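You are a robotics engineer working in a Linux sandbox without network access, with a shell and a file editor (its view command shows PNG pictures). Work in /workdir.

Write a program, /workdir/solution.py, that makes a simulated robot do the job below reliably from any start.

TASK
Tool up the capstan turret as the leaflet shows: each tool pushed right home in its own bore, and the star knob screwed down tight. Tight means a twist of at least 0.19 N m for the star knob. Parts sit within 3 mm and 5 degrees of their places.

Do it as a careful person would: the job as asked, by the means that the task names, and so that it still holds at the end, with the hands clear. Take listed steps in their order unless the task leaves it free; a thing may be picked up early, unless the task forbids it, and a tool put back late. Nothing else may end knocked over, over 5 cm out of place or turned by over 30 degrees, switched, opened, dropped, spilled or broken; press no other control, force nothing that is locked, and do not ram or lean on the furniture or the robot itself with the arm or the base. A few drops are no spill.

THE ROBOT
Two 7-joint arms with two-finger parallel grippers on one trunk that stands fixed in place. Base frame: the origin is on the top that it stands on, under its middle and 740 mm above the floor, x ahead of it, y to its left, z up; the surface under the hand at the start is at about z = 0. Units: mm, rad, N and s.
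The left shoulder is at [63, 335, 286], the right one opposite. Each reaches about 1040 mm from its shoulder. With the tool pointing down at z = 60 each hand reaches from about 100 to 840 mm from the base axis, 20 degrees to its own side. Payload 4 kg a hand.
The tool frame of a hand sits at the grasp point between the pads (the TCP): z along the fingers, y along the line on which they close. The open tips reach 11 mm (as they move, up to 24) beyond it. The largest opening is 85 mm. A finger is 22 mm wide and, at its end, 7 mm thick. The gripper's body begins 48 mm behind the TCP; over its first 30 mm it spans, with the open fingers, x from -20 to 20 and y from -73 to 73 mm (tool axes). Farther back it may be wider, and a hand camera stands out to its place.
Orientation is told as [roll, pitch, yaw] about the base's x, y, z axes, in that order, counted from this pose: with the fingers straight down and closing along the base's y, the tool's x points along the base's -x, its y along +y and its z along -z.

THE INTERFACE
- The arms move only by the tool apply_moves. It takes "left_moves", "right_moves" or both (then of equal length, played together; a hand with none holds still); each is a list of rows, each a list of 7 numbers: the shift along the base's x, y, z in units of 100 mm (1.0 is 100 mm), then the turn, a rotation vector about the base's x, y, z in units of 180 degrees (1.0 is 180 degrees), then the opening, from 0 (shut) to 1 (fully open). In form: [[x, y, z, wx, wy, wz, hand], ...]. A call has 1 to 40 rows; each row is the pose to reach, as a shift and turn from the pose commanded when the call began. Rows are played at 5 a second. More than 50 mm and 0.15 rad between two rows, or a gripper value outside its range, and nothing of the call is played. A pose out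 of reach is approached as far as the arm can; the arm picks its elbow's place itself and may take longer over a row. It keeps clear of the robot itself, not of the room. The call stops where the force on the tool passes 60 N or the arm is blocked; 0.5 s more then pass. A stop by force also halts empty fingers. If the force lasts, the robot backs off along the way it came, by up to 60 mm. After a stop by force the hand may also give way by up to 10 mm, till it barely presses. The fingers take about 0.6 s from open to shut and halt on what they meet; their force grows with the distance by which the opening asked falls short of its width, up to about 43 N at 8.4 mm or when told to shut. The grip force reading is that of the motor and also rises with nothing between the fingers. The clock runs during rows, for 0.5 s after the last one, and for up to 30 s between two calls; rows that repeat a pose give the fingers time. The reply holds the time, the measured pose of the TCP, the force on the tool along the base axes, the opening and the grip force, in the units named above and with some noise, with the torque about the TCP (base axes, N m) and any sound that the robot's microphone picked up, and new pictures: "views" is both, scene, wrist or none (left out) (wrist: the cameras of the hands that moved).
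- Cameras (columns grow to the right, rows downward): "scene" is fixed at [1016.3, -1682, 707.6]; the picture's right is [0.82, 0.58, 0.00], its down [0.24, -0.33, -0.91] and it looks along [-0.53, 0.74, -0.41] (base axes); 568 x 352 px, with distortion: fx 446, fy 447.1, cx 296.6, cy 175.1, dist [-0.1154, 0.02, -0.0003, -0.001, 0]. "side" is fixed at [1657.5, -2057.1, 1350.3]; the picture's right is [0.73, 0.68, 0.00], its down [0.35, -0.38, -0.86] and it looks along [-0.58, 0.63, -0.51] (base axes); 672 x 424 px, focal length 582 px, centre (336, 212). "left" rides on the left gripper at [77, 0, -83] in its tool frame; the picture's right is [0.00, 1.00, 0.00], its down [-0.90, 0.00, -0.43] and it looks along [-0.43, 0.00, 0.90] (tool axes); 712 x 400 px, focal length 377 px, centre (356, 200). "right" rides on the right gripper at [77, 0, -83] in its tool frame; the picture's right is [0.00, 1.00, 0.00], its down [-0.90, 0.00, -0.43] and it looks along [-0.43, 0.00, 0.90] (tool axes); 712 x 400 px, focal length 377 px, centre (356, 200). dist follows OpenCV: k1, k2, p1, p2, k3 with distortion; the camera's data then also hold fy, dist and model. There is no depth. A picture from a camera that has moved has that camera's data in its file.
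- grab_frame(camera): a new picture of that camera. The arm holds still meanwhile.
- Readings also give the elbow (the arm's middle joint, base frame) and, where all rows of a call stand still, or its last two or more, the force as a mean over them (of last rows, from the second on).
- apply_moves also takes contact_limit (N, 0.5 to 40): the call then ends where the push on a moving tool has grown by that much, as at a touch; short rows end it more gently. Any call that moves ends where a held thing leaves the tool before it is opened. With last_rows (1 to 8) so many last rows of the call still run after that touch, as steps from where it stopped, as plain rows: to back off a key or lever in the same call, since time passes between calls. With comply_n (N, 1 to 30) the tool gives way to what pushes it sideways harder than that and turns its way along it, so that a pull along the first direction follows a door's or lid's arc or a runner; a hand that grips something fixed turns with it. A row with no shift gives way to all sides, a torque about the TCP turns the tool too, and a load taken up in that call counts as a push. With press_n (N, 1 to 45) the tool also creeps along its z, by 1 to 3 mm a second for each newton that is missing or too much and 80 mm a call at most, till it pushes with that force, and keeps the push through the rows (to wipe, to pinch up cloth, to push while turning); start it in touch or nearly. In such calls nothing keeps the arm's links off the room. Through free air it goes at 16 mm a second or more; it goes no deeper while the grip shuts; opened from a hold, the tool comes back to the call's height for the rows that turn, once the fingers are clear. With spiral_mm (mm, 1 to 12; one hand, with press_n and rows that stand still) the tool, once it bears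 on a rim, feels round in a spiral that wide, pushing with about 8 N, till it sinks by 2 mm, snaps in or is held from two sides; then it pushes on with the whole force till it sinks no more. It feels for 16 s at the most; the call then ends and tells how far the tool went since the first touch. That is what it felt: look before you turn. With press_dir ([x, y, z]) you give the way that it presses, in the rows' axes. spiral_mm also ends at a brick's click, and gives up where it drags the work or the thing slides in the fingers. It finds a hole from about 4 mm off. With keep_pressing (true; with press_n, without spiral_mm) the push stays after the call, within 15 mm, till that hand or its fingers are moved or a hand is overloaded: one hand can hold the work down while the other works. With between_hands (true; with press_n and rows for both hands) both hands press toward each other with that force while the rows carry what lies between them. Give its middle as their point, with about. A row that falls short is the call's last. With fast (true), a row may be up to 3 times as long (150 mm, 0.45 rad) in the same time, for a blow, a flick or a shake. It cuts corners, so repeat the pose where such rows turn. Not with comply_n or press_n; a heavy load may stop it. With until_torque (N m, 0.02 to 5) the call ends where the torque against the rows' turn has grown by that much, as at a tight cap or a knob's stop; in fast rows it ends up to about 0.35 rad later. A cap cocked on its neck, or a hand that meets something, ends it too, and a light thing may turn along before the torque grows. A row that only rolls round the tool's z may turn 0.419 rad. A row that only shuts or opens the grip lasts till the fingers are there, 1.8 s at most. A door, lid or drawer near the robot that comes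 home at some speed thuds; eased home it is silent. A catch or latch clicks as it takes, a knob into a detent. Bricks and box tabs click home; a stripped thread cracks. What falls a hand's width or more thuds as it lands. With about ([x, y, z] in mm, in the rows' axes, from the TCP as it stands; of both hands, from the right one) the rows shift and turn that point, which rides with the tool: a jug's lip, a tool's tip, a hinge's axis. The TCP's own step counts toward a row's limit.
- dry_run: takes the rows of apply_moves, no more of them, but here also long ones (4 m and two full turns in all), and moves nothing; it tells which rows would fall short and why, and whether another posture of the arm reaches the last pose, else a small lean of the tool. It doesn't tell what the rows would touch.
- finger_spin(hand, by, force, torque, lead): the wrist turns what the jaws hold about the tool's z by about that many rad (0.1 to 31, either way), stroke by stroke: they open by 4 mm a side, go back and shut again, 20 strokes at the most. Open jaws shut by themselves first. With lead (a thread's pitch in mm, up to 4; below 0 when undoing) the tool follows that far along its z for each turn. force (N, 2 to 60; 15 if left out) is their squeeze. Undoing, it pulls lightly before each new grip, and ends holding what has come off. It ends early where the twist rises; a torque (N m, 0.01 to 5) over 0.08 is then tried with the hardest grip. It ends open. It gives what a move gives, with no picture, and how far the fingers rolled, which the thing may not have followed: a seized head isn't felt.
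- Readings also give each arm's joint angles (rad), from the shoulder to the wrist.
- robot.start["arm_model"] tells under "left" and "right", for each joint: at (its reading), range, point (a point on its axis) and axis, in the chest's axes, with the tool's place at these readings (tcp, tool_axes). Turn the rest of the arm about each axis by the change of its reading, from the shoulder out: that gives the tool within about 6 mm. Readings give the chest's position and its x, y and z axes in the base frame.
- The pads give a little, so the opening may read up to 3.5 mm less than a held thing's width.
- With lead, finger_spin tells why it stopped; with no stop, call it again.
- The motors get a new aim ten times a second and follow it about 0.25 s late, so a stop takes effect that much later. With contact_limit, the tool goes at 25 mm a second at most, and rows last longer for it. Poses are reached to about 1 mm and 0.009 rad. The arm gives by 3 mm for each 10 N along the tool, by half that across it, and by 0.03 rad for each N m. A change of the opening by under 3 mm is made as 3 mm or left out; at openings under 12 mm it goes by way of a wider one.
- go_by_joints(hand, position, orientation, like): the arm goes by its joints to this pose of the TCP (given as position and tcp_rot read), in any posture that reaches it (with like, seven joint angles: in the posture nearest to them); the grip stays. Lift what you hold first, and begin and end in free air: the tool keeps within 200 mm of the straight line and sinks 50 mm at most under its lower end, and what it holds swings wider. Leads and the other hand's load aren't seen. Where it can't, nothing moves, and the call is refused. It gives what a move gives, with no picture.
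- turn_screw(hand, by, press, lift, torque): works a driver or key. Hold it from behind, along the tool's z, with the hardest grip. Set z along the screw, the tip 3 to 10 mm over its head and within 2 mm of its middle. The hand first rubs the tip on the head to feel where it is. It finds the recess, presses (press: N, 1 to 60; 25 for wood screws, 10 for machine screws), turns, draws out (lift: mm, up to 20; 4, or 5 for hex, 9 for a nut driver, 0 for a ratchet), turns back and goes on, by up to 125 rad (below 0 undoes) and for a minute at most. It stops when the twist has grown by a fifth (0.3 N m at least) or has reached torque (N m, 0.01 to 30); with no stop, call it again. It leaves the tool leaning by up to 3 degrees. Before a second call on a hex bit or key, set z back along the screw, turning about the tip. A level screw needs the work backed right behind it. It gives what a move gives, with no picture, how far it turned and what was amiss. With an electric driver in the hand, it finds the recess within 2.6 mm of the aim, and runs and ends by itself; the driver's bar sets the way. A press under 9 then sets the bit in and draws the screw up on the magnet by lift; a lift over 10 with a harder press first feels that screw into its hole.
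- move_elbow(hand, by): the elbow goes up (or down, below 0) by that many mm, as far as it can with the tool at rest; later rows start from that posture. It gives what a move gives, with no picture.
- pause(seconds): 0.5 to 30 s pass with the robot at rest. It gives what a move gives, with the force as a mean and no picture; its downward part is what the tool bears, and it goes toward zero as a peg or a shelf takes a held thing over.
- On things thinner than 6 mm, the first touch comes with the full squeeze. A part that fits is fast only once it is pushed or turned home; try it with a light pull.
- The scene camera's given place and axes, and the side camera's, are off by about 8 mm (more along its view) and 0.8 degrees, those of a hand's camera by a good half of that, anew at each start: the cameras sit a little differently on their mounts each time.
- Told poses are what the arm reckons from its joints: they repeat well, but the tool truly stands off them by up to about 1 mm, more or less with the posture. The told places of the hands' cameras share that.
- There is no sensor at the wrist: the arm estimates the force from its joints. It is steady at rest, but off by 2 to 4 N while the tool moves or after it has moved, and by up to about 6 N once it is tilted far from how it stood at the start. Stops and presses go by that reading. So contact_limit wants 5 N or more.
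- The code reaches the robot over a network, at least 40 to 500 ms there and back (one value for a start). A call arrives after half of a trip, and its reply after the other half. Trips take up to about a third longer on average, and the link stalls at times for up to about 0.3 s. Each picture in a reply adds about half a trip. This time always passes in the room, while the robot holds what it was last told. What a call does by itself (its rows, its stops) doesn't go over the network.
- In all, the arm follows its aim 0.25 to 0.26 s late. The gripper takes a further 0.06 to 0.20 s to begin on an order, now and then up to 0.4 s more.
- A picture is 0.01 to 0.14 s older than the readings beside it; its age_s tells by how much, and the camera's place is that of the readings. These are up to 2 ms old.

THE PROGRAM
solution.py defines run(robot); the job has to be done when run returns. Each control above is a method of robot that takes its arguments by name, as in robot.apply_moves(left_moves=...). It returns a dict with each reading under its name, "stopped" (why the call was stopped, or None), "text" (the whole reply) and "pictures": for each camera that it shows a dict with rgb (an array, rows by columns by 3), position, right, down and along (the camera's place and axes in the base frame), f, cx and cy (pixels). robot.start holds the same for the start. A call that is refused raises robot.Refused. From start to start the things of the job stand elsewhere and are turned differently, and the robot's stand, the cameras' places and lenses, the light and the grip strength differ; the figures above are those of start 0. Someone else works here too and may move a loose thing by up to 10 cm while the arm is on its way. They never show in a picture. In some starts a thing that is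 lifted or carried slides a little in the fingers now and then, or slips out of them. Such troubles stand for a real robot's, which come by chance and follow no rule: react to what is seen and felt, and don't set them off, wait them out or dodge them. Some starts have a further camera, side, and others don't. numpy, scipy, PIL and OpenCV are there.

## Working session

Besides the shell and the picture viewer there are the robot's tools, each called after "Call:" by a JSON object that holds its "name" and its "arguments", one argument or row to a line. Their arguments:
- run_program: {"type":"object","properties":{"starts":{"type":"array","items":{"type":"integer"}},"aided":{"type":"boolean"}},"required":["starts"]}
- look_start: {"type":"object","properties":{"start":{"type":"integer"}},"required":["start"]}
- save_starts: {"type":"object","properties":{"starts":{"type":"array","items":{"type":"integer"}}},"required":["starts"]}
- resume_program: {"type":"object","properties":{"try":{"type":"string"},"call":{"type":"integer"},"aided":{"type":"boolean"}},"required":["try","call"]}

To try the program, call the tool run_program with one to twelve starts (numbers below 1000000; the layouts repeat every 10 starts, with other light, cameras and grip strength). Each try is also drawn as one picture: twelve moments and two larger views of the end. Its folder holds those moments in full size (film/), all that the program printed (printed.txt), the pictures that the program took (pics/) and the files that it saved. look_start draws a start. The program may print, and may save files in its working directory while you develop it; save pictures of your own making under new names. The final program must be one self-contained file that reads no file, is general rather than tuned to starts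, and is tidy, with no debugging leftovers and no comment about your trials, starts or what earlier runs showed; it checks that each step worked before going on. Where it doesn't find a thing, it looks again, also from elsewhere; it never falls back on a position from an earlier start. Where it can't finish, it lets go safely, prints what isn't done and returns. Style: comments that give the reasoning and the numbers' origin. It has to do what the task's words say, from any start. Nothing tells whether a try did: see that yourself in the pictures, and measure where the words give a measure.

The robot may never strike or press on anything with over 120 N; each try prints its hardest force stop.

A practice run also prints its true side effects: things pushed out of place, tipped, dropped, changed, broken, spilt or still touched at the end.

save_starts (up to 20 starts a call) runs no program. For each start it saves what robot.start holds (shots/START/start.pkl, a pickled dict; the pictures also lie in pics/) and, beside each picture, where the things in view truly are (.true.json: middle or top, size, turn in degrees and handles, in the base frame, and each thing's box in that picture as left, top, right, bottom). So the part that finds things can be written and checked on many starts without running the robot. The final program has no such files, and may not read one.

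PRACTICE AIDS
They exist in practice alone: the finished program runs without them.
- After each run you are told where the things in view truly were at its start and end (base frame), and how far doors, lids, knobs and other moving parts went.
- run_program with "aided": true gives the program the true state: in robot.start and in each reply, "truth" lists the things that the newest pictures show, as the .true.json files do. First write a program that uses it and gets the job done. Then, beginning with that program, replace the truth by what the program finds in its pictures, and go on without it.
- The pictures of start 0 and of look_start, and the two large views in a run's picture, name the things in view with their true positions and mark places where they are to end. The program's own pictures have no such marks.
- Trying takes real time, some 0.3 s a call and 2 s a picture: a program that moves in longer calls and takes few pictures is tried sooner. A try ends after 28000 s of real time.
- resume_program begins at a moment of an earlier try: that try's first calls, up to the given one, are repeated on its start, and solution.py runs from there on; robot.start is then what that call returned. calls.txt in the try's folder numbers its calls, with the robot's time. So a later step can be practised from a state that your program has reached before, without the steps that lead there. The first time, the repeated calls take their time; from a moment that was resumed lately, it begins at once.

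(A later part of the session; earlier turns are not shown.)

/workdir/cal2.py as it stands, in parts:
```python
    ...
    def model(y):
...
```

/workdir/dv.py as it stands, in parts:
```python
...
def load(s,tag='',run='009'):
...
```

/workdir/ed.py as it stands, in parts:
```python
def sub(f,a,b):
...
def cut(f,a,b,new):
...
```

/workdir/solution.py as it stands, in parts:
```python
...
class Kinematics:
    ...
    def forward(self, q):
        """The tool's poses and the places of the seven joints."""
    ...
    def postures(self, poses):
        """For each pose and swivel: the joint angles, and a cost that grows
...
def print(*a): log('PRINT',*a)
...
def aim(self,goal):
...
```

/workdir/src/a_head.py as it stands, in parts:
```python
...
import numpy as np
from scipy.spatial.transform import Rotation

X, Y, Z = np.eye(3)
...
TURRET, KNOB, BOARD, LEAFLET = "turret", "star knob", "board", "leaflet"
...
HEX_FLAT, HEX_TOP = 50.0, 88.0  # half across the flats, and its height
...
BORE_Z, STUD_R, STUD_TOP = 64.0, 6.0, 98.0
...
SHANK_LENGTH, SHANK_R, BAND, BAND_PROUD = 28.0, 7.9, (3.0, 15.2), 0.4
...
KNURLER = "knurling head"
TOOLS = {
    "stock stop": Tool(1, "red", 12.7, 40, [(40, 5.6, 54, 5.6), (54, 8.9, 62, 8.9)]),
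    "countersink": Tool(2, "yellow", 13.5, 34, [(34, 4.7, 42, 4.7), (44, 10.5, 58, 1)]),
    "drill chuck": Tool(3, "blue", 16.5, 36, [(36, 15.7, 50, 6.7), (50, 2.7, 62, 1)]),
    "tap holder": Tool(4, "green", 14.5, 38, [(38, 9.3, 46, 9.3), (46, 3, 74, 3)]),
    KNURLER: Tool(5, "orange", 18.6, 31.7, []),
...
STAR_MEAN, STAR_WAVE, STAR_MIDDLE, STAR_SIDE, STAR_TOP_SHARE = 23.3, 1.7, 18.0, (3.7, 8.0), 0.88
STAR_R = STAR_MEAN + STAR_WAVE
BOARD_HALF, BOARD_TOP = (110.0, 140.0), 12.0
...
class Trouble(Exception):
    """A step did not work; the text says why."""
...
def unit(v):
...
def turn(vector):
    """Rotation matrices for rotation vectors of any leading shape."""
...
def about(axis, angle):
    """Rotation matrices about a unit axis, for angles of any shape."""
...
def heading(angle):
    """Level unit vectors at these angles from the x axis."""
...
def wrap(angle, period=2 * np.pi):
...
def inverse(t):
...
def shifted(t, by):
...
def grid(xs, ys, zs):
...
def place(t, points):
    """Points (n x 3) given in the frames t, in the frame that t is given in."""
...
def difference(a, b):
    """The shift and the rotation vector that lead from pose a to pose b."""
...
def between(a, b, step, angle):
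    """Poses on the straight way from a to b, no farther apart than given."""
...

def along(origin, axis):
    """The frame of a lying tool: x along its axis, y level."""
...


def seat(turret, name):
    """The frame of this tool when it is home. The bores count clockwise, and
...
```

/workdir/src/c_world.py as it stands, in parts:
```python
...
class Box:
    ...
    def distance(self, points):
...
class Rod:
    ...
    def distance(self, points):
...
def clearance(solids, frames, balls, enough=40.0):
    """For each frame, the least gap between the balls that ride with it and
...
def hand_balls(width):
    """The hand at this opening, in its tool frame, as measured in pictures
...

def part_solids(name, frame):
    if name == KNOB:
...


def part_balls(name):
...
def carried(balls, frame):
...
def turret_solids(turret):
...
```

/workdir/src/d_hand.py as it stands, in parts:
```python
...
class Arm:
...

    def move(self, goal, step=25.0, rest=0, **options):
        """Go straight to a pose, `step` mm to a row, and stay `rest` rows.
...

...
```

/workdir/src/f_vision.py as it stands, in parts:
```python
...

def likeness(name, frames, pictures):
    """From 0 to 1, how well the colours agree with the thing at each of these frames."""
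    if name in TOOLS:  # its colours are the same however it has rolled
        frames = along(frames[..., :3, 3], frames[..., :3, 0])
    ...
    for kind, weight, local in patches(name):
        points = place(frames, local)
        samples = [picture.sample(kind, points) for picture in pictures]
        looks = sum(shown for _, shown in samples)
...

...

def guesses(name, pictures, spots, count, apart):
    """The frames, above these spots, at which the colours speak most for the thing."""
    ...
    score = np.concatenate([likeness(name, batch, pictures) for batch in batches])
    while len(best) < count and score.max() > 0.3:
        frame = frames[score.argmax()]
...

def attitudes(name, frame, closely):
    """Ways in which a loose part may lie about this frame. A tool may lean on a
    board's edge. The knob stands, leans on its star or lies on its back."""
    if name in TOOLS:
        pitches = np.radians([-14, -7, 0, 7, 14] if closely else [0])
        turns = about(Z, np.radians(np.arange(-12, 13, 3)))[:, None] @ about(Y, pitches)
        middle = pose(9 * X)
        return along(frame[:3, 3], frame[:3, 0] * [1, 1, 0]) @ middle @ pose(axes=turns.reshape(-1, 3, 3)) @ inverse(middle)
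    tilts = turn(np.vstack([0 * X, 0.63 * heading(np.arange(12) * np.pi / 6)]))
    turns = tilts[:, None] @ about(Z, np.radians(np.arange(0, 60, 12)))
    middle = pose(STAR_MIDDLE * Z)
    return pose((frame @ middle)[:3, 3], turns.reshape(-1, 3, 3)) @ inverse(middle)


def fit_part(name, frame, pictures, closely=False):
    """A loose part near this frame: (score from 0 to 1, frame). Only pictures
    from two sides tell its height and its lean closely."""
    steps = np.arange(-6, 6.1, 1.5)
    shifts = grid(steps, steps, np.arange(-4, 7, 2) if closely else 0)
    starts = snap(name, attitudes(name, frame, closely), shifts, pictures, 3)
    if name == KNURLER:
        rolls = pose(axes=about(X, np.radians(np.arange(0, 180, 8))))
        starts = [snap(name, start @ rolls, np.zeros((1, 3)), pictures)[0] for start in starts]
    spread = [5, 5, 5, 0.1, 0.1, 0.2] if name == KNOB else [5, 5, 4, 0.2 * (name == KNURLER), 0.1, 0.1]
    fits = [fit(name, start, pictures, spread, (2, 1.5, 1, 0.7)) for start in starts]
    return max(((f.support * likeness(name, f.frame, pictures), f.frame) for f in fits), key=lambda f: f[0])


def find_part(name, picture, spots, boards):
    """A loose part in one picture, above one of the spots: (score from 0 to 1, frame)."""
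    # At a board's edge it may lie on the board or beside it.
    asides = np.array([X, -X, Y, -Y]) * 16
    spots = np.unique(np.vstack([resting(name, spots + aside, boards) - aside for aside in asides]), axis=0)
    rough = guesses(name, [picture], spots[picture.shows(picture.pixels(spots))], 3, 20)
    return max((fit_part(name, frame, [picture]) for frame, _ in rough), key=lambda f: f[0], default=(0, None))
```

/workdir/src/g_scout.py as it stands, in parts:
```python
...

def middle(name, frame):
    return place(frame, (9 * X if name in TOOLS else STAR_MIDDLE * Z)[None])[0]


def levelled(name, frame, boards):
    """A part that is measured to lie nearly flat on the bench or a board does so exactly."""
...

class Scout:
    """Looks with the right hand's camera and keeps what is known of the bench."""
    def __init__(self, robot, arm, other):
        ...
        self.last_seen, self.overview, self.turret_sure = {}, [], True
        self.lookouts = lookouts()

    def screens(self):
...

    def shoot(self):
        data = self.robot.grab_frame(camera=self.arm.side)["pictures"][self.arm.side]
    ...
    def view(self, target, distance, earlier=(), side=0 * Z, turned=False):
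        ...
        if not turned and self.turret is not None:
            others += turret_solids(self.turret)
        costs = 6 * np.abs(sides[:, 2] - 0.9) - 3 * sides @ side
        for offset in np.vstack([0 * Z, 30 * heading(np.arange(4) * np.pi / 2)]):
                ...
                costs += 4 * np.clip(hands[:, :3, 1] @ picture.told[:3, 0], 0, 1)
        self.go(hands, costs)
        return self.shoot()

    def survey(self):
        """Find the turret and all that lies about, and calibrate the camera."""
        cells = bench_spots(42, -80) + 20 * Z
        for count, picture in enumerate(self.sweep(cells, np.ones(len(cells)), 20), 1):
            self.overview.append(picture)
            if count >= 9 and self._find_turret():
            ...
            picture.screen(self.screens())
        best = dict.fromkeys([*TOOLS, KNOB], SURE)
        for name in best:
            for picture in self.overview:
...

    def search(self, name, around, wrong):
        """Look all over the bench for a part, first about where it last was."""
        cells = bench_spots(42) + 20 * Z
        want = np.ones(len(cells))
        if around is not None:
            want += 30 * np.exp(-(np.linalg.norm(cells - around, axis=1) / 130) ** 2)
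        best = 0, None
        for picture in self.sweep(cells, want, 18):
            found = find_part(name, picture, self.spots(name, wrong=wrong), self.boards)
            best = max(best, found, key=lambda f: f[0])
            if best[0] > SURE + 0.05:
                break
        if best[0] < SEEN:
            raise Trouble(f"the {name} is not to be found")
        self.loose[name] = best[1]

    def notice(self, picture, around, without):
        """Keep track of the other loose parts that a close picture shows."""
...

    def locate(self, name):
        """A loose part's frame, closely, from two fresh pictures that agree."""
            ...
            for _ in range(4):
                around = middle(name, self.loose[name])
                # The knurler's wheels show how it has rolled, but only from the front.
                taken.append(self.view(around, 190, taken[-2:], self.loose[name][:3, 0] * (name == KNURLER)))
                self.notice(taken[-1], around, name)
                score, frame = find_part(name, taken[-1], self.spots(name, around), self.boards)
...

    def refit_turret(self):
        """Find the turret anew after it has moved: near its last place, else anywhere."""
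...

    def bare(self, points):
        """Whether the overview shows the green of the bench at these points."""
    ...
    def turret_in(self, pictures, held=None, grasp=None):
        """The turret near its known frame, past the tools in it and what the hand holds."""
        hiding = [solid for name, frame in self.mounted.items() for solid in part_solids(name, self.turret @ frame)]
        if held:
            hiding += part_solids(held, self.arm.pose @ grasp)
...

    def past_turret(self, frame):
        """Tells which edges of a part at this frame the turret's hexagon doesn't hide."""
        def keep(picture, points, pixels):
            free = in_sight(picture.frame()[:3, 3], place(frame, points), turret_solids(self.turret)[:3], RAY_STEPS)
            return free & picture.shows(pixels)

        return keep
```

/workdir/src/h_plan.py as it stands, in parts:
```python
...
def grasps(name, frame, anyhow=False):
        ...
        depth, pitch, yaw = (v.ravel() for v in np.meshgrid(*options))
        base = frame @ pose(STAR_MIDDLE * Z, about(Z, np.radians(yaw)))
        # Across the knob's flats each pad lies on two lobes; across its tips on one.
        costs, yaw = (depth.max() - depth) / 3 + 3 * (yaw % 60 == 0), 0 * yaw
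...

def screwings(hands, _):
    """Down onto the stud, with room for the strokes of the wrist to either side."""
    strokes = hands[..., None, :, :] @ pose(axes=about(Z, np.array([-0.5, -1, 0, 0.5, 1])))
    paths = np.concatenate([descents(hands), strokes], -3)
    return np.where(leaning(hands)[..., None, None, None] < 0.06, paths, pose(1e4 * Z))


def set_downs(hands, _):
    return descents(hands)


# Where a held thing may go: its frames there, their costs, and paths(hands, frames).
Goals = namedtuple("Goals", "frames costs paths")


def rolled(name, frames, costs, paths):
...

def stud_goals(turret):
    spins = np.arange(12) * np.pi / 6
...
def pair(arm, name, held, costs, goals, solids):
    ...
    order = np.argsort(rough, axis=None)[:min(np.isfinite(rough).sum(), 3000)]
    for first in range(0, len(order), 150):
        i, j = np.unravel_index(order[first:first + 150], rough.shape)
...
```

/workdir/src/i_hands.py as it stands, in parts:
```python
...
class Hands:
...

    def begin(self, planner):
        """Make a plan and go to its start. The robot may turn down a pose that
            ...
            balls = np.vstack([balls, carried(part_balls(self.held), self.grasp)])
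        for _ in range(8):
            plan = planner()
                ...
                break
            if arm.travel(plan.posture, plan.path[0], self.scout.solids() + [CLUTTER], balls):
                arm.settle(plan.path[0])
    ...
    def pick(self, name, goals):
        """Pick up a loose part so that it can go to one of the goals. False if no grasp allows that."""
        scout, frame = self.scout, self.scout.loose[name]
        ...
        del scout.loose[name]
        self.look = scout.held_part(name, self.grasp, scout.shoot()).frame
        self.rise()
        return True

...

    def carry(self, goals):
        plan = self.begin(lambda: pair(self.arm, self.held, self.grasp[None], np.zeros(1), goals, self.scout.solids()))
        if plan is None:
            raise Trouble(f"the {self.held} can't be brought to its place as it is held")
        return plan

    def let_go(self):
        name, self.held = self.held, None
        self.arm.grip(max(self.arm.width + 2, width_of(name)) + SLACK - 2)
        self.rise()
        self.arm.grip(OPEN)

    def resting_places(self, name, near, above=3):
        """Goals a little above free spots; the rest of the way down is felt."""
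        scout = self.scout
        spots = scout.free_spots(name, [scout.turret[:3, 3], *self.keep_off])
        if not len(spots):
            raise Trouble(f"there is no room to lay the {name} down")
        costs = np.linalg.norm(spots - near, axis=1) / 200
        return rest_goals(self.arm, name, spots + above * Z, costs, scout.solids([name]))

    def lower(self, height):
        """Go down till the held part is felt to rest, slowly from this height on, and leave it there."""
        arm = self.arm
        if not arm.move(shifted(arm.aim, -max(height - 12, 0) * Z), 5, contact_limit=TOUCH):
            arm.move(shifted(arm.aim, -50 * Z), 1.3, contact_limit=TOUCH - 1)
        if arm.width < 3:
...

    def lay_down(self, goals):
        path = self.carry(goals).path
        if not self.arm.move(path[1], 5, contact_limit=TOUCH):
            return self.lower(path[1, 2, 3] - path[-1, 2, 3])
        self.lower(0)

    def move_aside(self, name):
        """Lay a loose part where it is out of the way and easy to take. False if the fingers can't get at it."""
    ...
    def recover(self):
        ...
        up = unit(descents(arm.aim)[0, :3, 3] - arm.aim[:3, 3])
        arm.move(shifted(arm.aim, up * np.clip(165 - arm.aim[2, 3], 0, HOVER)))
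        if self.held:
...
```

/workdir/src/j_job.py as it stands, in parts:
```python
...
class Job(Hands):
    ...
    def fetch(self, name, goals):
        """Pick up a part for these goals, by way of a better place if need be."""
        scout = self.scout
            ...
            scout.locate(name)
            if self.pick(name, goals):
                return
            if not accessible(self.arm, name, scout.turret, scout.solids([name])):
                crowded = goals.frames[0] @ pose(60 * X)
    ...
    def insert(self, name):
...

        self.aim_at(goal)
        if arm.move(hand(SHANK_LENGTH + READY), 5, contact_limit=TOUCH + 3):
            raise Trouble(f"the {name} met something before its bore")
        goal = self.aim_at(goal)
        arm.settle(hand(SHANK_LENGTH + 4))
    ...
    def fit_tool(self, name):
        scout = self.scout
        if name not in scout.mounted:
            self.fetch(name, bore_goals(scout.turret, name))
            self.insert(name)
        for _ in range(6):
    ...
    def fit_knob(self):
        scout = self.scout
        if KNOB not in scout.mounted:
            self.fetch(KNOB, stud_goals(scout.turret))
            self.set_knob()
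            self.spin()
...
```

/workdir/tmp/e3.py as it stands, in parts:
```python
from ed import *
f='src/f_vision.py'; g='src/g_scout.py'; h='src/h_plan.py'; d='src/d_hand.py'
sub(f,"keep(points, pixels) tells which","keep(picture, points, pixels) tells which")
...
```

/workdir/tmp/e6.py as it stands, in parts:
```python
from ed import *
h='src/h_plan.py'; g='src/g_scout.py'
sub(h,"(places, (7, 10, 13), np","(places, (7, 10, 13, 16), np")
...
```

```bash
cd /workdir && cat > tmp/e.py <<'EOF'
from ed import *
sub('src/a_head.py',"from scipy.spatial.transform","from scipy.ndimage import maximum_filter1d\nfrom scipy.spatial.transform")
cut('src/d_hand.py',"    def move(self, goal","        for first in range",'''    def move(self, way, step=25.0, rest=0, **options):
        """Go straight to a pose or through several, `step` mm to a row, and
        stay `rest` rows. Returns why the arm stopped early, if it did."""
        way = [self.aim, *np.reshape(way, (-1, 4, 4))]
        poses = [*through(way, step, min(0.12, step / 100)), *way[-1:] * rest]
''')
sub('src/a_head.py',"def along(origin, axis):",'''def through(way, step, angle):
    return np.concatenate([between(a, b, step, angle) for a, b in zip(way, way[1:])])


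def along(origin, axis):''')
# ---- planning
cut('src/h_plan.py',"def screwings(","# Where a held thing may go",'''def screwings(hands, _):
    """Down onto the stud, with room for the strokes of the wrist to either side."""
    strokes = hands[..., None, :, :] @ pose(axes=about(Z, np.array([0, -0.5, -1, 0, 0.5, 1])))
    paths = np.concatenate([descents(shifted(hands, (STUD_TOP - HEX_TOP + READY) * Z)), strokes], -3)
    return np.where(leaning(hands)[..., None, None, None] < 0.06, paths, pose(1e4 * Z))


def set_downs(hands, _):
    return np.concatenate([descents(shifted(hands, 10 * Z)), hands[..., None, :, :]], -3)


''')
sub('src/h_plan.py',"# Where a held thing may go: its frames there, their costs, and paths(hands, frames).\n",
"# Where a held thing may go: its frames there, their costs, and paths(hands, frames).\n# Each path begins with a descent; its pose number ENTRY is where the fine work starts.\n")
sub('src/h_plan.py','Goals = namedtuple("Goals", "frames costs paths")\n','Goals = namedtuple("Goals", "frames costs paths")\nENTRY = 3\n')
sub('src/h_plan.py','''        base = frame @ pose(STAR_MIDDLE * Z, about(Z, np.radians(yaw)))
''','''        upward = about(X, np.pi * (frame[2, 2] < 0))  # the star is the same either way up
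        base = frame @ pose(STAR_MIDDLE * Z, upward @ about(Z, np.radians(yaw)))
''')
sub('src/h_plan.py',"def stud_goals(",'''def righting_goals(spots, costs):
    """For a knob that lies on its back: on its edge and leaning toward the hub, it topples the right way."""
    spins, leans = about(Z, np.arange(12) * np.pi / 6), np.radians([50, 65, 80])
    axes = spins[:, None, None] @ about(Y, leans)[:, None] @ about(Z, np.arange(6) * np.pi / 3)
    frames = pose(spots[:, None, None, None] + (STAR_R + 2) * Z, axes) @ pose(-STAR_MIDDLE * Z)
    costs = costs[:, None, None, None] + np.zeros(axes.shape[:-2]) + 5 * leans[:, None]
    return Goals(frames.reshape(-1, 4, 4), costs.ravel(), set_downs)


def stud_goals(''')
open('src/h_plan.py','a').write('''# A part may slip from the fingers at any time. The less it falls, the less it bounces
# and rolls, so it is carried low and slowly, round things and away from the bench's edges.

MARGIN = 12.0  # to all that is passed: the part may slide by 4 mm, and the boards' ribs are as high


def skim(hands, solids, balls):
    """How far the lowest point must be over the bench for these poses to be clear
    (infinite where no height will do), and the height of the TCP over that point."""
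    depths = hands[:, 2, 3] - (place(hands, balls[:, :3])[..., 2] - balls[:, 3]).min(-1)
    lifts = np.full(len(hands), np.inf)
    for lift in np.arange(MARGIN + 2, 140, 12):
        rest = np.flatnonzero(np.isinf(lifts))
        if len(rest):
            lifted = shifted(hands[rest], np.outer(lift + depths[rest] - hands[rest, 2, 3], Z))
            lifts[rest[clearance(solids, lifted, balls, MARGIN + 1) > MARGIN]] = lift
    return lifts, depths


def direct_way(arm, start, end, posture):
    """Poses on the straight way, with the hand turning the way round that its joints allow."""
    across = arm.model.forward(np.linspace(arm.joints, posture, 30))[0][:, :2, 1]
    yaw = wrap(np.diff(np.arctan2(across[:, 1], across[:, 0]))).sum()
    shift, tilt = difference(start, pose(end[:3, 3], about(Z, -yaw) @ end[:3, :3]))
    # Ten more than the way needs leave room for going aside.
    t = np.linspace(0, 1, int(max(np.linalg.norm(shift) / 30, abs(yaw) / 0.25)) + 10)[:, None]
    return pose(start[:3, 3] + t * shift, about(Z, t[:, 0] * yaw) @ turn(t * tilt) @ start[:3, :3])


def plan_carry(arm, plan, solids, balls, inland):
    """Poses from where the hand is to the plan's entry, or None. inland(points)
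    tells how far they are from the bench's edges."""
    solids, ends = solids + [arm.column], []
    for rising in (descents(arm.aim)[-2::-1], plan.path[ENTRY::-1]):
        clear = np.append(clearance(solids, rising[:-1], balls) > MARGIN, True)
        ends.append(rising[clear.argmax()])
    # Each pose of the direct way may be moved aside; the cheapest chain is found stage by stage.
    steps = np.arange(-180, 181, 30)
    asides = grid(steps, steps, 0)
    hands = shifted(direct_way(arm, *ends, plan.posture)[:, None], asides)
    risks = 30 * arm.model.postures(hands)[1].min(-1) + 150 * np.clip(1 - inland(hands[..., :3, 3]) / 160, 0, 9) ** 2
    reached = np.isfinite(risks)
    if not reached.any():
        return None
    risks[reached] += 20 + skim(hands[reached], solids, balls[::3])[0]
    near = np.abs(asides - asides[:, None]).max(-1) <= 30
    chain, parents = [len(asides) // 2], []
    totals = np.where(asides.any(1), np.inf, 0)
    for before, now, risk in zip(hands, hands[1:], risks[1:]):
        lengths = np.linalg.norm(now[:, None, :2, 3] - before[:, :2, 3], axis=-1) + 10
        options = np.where(near, totals + lengths * np.minimum(risk, 1e4)[:, None], np.inf)
        parents.append(options.argmin(1))
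        totals = options.min(1)
    for parent in parents[::-1]:
        chain.insert(0, parent[chain[0]])
    way = through(hands[np.arange(len(hands)), chain], 10, 0.1)
    lifts, depths = skim(way, solids, balls)
    way[:, 2, 3] = maximum_filter1d(lifts + depths, 5)  # up before a thing, down only after it
    return [ends[0], *way, ends[1]] if np.isfinite(lifts).all() else None


''')
# ---- hands
cut('src/i_hands.py',"    def begin(","        for _ in range(8):",'''    def balls(self):
        if not self.held:
            return hand_balls(OPEN)
        return np.vstack([hand_balls(width_of(self.held)), carried(part_balls(self.held), self.grasp)])

    def begin(self, planner):
        """Make a plan and go to its start. The robot may turn down a pose that
        the model allows; that one is barred, and the plan is made again."""
        arm = self.arm
''')
sub('src/i_hands.py',"self.scout.solids() + [CLUTTER], balls)","self.scout.solids() + [CLUTTER], self.balls())")
sub('src/i_hands.py','''        self.look = scout.held_part(name, self.grasp, scout.shoot()).frame
        self.rise()
''','''        self.look = scout.held_part(name, self.grasp, scout.shoot()).frame
''')
sub('src/i_hands.py','"""Pick up a loose part so that it can go','"""Grip a loose part so that it can go')
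cut('src/i_hands.py',"    def carry(","    def let_go(",'''    def carry(self, goals):
        """Bring the held part to the entry of one of the goals, and return the plan for that."""
        arm, scout, name = self.arm, self.scout, self.held

        def planner():
            return pair(arm, name, self.grasp[None], np.zeros(1), goals, scout.solids())

        plan = planner()
        # Loose parts are known to 15 mm or so till they have been looked at closely.
        berths = [Rod(at * [1, 1, 0], at + 20 * Z, 65)
                  for at in (middle(other, frame) for other, frame in scout.loose.items())]
        way = plan and plan_carry(arm, plan, scout.solids() + berths, self.balls(), scout.inland)
        if way and arm.reaches([*way[::len(way) // 30 + 1], *plan.path[ENTRY:]]):
            if stopped := arm.move(way, 10):
                raise Trouble(f"the {name} did not get to its place ({stopped})")
        else:  # the arm can't stay low: over everything, then
            if plan:
                self.rise()
                plan = self.begin(planner)
            if plan is None:
                raise Trouble(f"the {name} can't be brought to its place as it is held")
        if arm.move(plan.path[ENTRY], 5, contact_limit=TOUCH + 3):
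            raise Trouble(f"the {name} met something on its way down")
        return plan

''')
sub('src/i_hands.py','''        return rest_goals(self.arm''','''        if name == KNOB and name in scout.loose and scout.loose[name][2, 2] < 0:
            return righting_goals(spots[np.argsort(costs)[:6]], np.sort(costs)[:6])
        return rest_goals(self.arm''')
cut('src/i_hands.py',"    def lay_down(","    def move_aside(",'''    def lay_down(self, goals):
        self.carry(goals)
        self.lower(10)

''')
sub('src/i_hands.py',"np.clip(165 - arm.aim[2, 3], 0, HOVER)))","np.clip(165 - arm.aim[2, 3], 0, HOVER) * (not self.held)))")
# ---- job
cut('src/j_job.py','''        self.aim_at(goal)
        if arm.move(hand(SHANK_LENGTH + READY), 5''',"        goal = self.aim_at(goal)","")
cut('src/j_job.py','''        self.aim_at(goal)
        if arm.move(hand(20), 5''',"        goal = self.aim_at(goal)","")
sub('src/j_job.py','''        """Pick up a part for these goals, by way of a better place if need be."""''','''        """Grip a part for these goals, by way of a better place if need be.
        False if it turns out to have stayed in its place on the turret."""''')
sub('src/j_job.py','''            if self.pick(name, goals):
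                return
''','''            if scout.caught(name):
                return False
            if self.pick(name, goals):
                return True
''')
sub('src/j_job.py','''        if name not in scout.mounted:
            self.fetch(name, bore_goals(scout.turret, name))
''','''        if name not in scout.mounted and self.fetch(name, bore_goals(scout.turret, name)):
''')
sub('src/j_job.py','''        if KNOB not in scout.mounted:
            self.fetch(KNOB, stud_goals(scout.turret))
''','''        if KNOB not in scout.mounted and self.fetch(KNOB, stud_goals(scout.turret)):
''')
# ---- vision
sub('src/f_vision.py','''def likeness(name, frames, pictures):
    """From 0 to 1, how well the colours agree with the thing at each of these frames."""
''','''def likeness(name, frames, pictures, fallen=False):
    """From 0 to 1, how well the colours agree with the thing at each of these
    frames. What has fallen may have anything round it."""
''')
sub('src/f_vision.py','''        points = place(frames, local)
        samples''','''        if fallen and kind == "ground":
            continue
        points = place(frames, local)
        samples''')
cut('src/f_vision.py',"def guesses(","    while len(best)",'''def guesses(name, pictures, spots, count, apart, fallen=False):
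    """The frames, at these spots, at which the colours speak most for the thing."""
    kind, _, local = patches(name)[0]
    offset = local.mean(0) * [1, 1, 0] if name in TOOLS else 0 * Z
    if name not in (BOARD, LEAFLET):  # most spots fail at a glance
        glance = [np.prod(picture.sample(kind, spots + local.mean(0)[2] * Z), 0) for picture in pictures]
        spots = spots[(np.min(glance, 0) if fallen else np.sum(glance, 0)) > 0.35]
    if not len(spots):
        return []
    yaws = {BOARD: np.arange(0, 180, 6), LEAFLET: np.arange(-30, 31, 5), KNOB: [0]}.get(name, np.arange(0, 360, 8))
    pitches = np.arange(-42, 43, 14) if fallen and name in TOOLS else [0]
    axes = (about(Z, np.radians(yaws))[:, None] @ about(Y, np.radians(pitches))).reshape(-1, 3, 3)

    def rate(spots, axes):
        frames = pose(spots[:, None] - axes @ offset, axes).reshape(-1, 4, 4)
        batches = np.array_split(frames, len(frames) // 5000 + 1)
        return frames, np.concatenate([likeness(name, batch, pictures, fallen) for batch in batches])

    if len(pitches) > 1:  # a few attitudes sort out the spots
        spots = spots[np.argsort(-rate(spots, axes[3::28])[1].reshape(len(spots), -1).max(1))[:200]]
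    (frames, score), best = rate(spots, axes), []
''')
cut('src/f_vision.py',"def attitudes(",None,'''def attitudes(name, frame, closely):
    """Ways in which a loose part may lie about this frame. A tool may lean on a
    board's edge. The knob stands, or leans on its star by 0.63 rad or on something else."""
    centre = pose(middle(name, pose()))
    if name in TOOLS:
        pitches = np.radians([-14, -7, 0, 7, 14] if closely else [0])
        turns = about(Z, np.radians(np.arange(-12, 13, 3)))[:, None] @ about(Y, pitches)
        return along(frame[:3, 3], frame[:3, 0]) @ centre @ pose(axes=turns.reshape(-1, 3, 3)) @ inverse(centre)
    ring = heading(np.arange(12) * np.pi / 6)
    tilts = turn(np.vstack([0 * X, 0.63 * ring, *[0.3 * ring[::2]] * closely]))
    turns = tilts[:, None] @ about(Z, np.radians(np.arange(0, 60, 12)))
    return pose(middle(name, frame), turns.reshape(-1, 3, 3)) @ inverse(centre)


def fit_part(name, frame, pictures, closely=False, keep=None):
    """A loose part near this frame: (score from 0 to 1, frame). Only pictures from two
    sides tell its height and its lean closely. With `keep`, it may lie on the turret."""
    steps = np.arange(-6, 6.1, 1.5)
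    shifts = grid(steps, steps, np.arange(-6, 7, 2) if closely else 0)
    starts = snap(name, attitudes(name, frame, closely), shifts, pictures, 3)
    if name == KNURLER:
        rolls = pose(axes=about(X, np.radians(np.arange(0, 180, 8))))
        starts = [snap(name, start @ rolls, np.zeros((1, 3)), pictures)[0] for start in starts]
    spread = [5, 5, 5, 0.1, 0.1, 0.2] if name == KNOB else [5, 5, 4, 0.2 * (name == KNURLER), 0.1, 0.1]
    fits = [fit(name, start, pictures, spread, (2, 1.5, 1, 0.7), keep and keep(start)) for start in starts]
    return best_of((f.support * likeness(name, f.frame, pictures, bool(keep)), f.frame) for f in fits)


def best_of(found):
    return max(found, key=lambda score_and_frame: score_and_frame[0], default=(0, None))


def find_part(name, picture, spots, boards):
    """A part that lies flat above one of the spots, in one picture: (score from 0 to 1, frame)."""
    # At a board's edge it may lie on the board or beside it.
    spots = spots[picture.shows(picture.pixels(spots + 20 * Z))]
    asides = np.array([X, -X, Y, -Y]) * 16
    spots = np.unique(np.vstack([resting(name, spots + aside, boards) - aside for aside in asides]), axis=0)
    return best_of(fit_part(name, frame, [picture]) for frame, _ in guesses(name, [picture], spots, 3, 20))


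def find_fallen(name, pictures, spots, keep):
    """A part that may lean, or lie at any height, from two pictures: (score from 0 to 1, frame)."""
    spots = spots - middle(name, pose()) * Z
    rough = guesses(name, pictures, spots, 4, 12, fallen=True)
    return best_of(fit_part(name, frame, pictures, True, keep) for frame, _ in rough)


''')
cut('src/g_scout.py',"def middle(","def levelled(","")
sub('src/c_world.py',"def part_solids(",'''def middle(name, frame):
    return place(frame, (9 * X if name in TOOLS else STAR_MIDDLE * Z)[None])[0]


def part_solids(''')
cut('src/g_scout.py',"def levelled(","class Scout",'''def settled(name, frame, boards):
    """A part that is measured to lie nearly flat on the bench or a board does so exactly.
    A knob whose hub would be in the ground lies on its back."""
    rest = resting(name, frame[None, :3, 3], boards)[0]
    if name == KNOB and frame[2, 3] < rest[2] - 6 and frame[2, 2] > 0.97:
        return frame @ pose(2 * STAR_MIDDLE * Z, about(X, np.pi))
    rest[2] = min(rest[2] + np.array([-BOARD_TOP, 0, BOARD_TOP]), key=lambda z: abs(z - frame[2, 3]))
    axis = frame[:3, 0 if name in TOOLS else 2]
    spin = np.cross(axis, unit(axis * [1, 1, 0]) if name in TOOLS else Z)
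    if np.linalg.norm(spin) < 0.022 and abs(rest[2] - frame[2, 3]) < 1.6:
        return pose(rest, turn(spin) @ frame[:3, :3])
    return frame


''')
sub('src/g_scout.py',"        self.lookouts = lookouts()\n","        self.lookouts, self.brink = lookouts(), None\n")
sub('src/g_scout.py','''            others += turret_solids(self.turret)
''','''            others += turret_solids(self.turret) + self.mounted_solids(target)
''')
sub('src/g_scout.py','''    def shoot(self):''','''    def mounted_solids(self, but=None):
        """The parts on the turret, but for the one whose middle is at this point."""
        frames = {name: self.turret @ frame for name, frame in self.mounted.items()}
        return [solid for name, frame in frames.items() for solid in part_solids(name, frame)
                if but is None or np.linalg.norm(middle(name, frame) - but) > 25]

    def shoot(self):''')
sub('src/g_scout.py','''        hiding = [solid for name, frame in self.mounted.items() for solid in part_solids(name, self.turret @ frame)]
''','''        hiding = self.mounted_solids()
''')
sub('src/g_scout.py','''        self.go(hands, costs)
        return self.shoot()
''','''        try:
            self.go(hands, costs)
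        except Trouble:
            if distance > 400:
                raise
            return self.view(target, distance + 70, earlier, side, turned)
        return self.shoot()
''')
sub('src/g_scout.py','''        best = dict.fromkeys([*TOOLS, KNOB], SURE)
''','''        green = bench_spots(10)[self.bare(bench_spots(10))]
        self.brink = np.percentile(green[:, 0], 99), np.percentile(green[:, 1], 1)
        best = dict.fromkeys([*TOOLS, KNOB], SURE)
''')
sub('src/g_scout.py','''    def bare(self, points):''','''    def inland(self, points):
        """How far these points are from the bench's front edge and its right end."""
        return np.minimum(self.brink[0] - points[..., 0], points[..., 1] - self.brink[1])

    def bare(self, points):''')
cut('src/g_scout.py',"    def search(","    def notice(",'''    def search(self, name, around, wrong):
        """Look all over the bench for a part, first about where it last was. Returns the likeliest place."""
        cells = bench_spots(42) + 20 * Z
        want = np.ones(len(cells))
        if around is not None:
            want += 30 * np.exp(-(np.linalg.norm(cells - around, axis=1) / 130) ** 2)
        best = 0, None
        for picture in self.sweep(cells, want, 14):
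            best = best_of([best, find_part(name, picture, self.spots(name, wrong=wrong), self.boards)])
            if best[0] > SURE + 0.05:
                break
        if best[0] < SEEN / 2:
            raise Trouble(f"the {name} is not to be found")
        return middle(name, best[1])

''')
cut('src/g_scout.py',"    def locate(","    def refit_turret(",'''    def study(self, name, around):
        """A part near this point, from two close pictures that agree on it. None if they don't show it."""
        taken, last = [], None
        for _ in range(4):
            # The knurler's wheels show how it has rolled, but only from the front.
            known = self.loose.get(name)
            side = known[:3, 0] if name == KNURLER and known is not None else 0 * Z
            taken.append(self.view(around, 250 if known is None else 190, taken[-2:], side))
            self.notice(taken[-1], around, name)
            score, frame = find_part(name, taken[-1], self.spots(name, around), self.boards)
            if score > SEEN - 0.05:
                self.loose[name], around = frame, middle(name, frame)
                if last is not None:
                    score, frame = fit_part(name, frame, [last, taken[-1]], closely=True)
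                    if score > SURE:
                        return frame
                last = taken[-1]
            if len(taken) > 1:
                score, frame = find_fallen(name, taken[-2:], self.room(name, around), self.past_turret)
                if score > SURE:
                    return frame
                if score > SEEN:
                    self.loose[name], around = frame, middle(name, frame)
                elif last is None and len(taken) > 2:
                    break
        return None

    def locate(self, name):
        """Find out just how a loose part lies: where it was last seen, else anywhere."""
        around, wrong = self.last_seen.pop(name, None), []
        if name in self.loose:
            around = middle(name, self.loose[name])
        for attempt in range(4):
            if attempt or around is None:
                around = self.search(name, around, wrong[1:])
            frame = self.study(name, around)
            if frame is not None:
                self.loose[name] = settled(name, frame, self.boards)
                return
            self.loose.pop(name, None)
            wrong.append(around)
        raise Trouble(f"the {name} can't be made out")

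    def caught(self, name):
        """Whether a part that was taken for loose sits in its bore or on the stud. It then counts as mounted."""
        frame = inverse(self.turret) @ self.loose[name]
        if name == KNOB:
            there = np.linalg.norm(frame[:2, 3]) < 2.5 and frame[2, 3] > HEX_TOP - 3 and frame[2, 2] > 0.995
        else:
            end = place(inverse(seat(pose(), name)) @ frame, -SHANK_LENGTH * X[None])[0]
            there = -SHANK_LENGTH - 3 < end[0] < 0 and np.linalg.norm(end[1:]) < 4
        if there:
            self.mounted[name] = frame
            del self.loose[name]
        return there

''')
sub('src/g_scout.py','''    def search(self''','''    def room(self, name, around):
        """Where the middle of a fallen part may be: up to the turret's top, and in nothing else."""
        steps = np.arange(-130, 131, 4)
        spots = grid(steps, steps, np.arange(8, 120, 4)) + around * [1, 1, 0]
        over = np.min([solid.distance(spots * [1, 1, 0]) for solid in turret_solids(self.turret)], 0) < 25
        spots = spots[over | (spots[:, 2] < 50)]
        return spots[np.min([solid.distance(spots) for solid in self.solids([name])], 0) > 4]

    def search(self''')
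sub('src/g_scout.py','''            around = middle(name, self.loose[name])
        for attempt''','''            around = middle(name, self.loose[name])
        elif around is not None:  # it has fallen from there
            around[2] = HEX_TOP if np.linalg.norm((around - self.turret[:3, 3])[:2]) < HEX_FLAT else 25
        for attempt''')
cut('src/g_scout.py',"    def past_turret(",None,'''    def past_turret(self, frame):
        """Tells which edges of a part at this frame aren't hidden by the turret or the other parts on it."""
        hiding = turret_solids(self.turret) + self.mounted_solids(but=place(frame, 9 * X[None])[0])

        def keep(picture, points, pixels):
            return in_sight(picture.frame()[:3, 3], place(frame, points), hiding, RAY_STEPS) & picture.shows(pixels)

        return keep


''')
EOF
PYTHONPATH=. python tmp/e.py && python build.py && python -c "exec(open('solution.py').read())" && tail -3 src/e_camera.py | cat -A | cut -c1-30; python - <<'EOF'
import pickle;print(pickle.load(open('/workdir/shots/10/start.pkl','rb'))['arm_model']['right']['range'])
EOF
```

```text
    return pose(spots, about(Z
$
$
[[-3.05433, 3.05433], [-2.19911, 2.19911], [-3.05433, 3.05433], [0.03491, 2.53073], [-3.05433, 3.05433], [-2.04204, 2.04204], [-3.05433, 3.05433]]
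```

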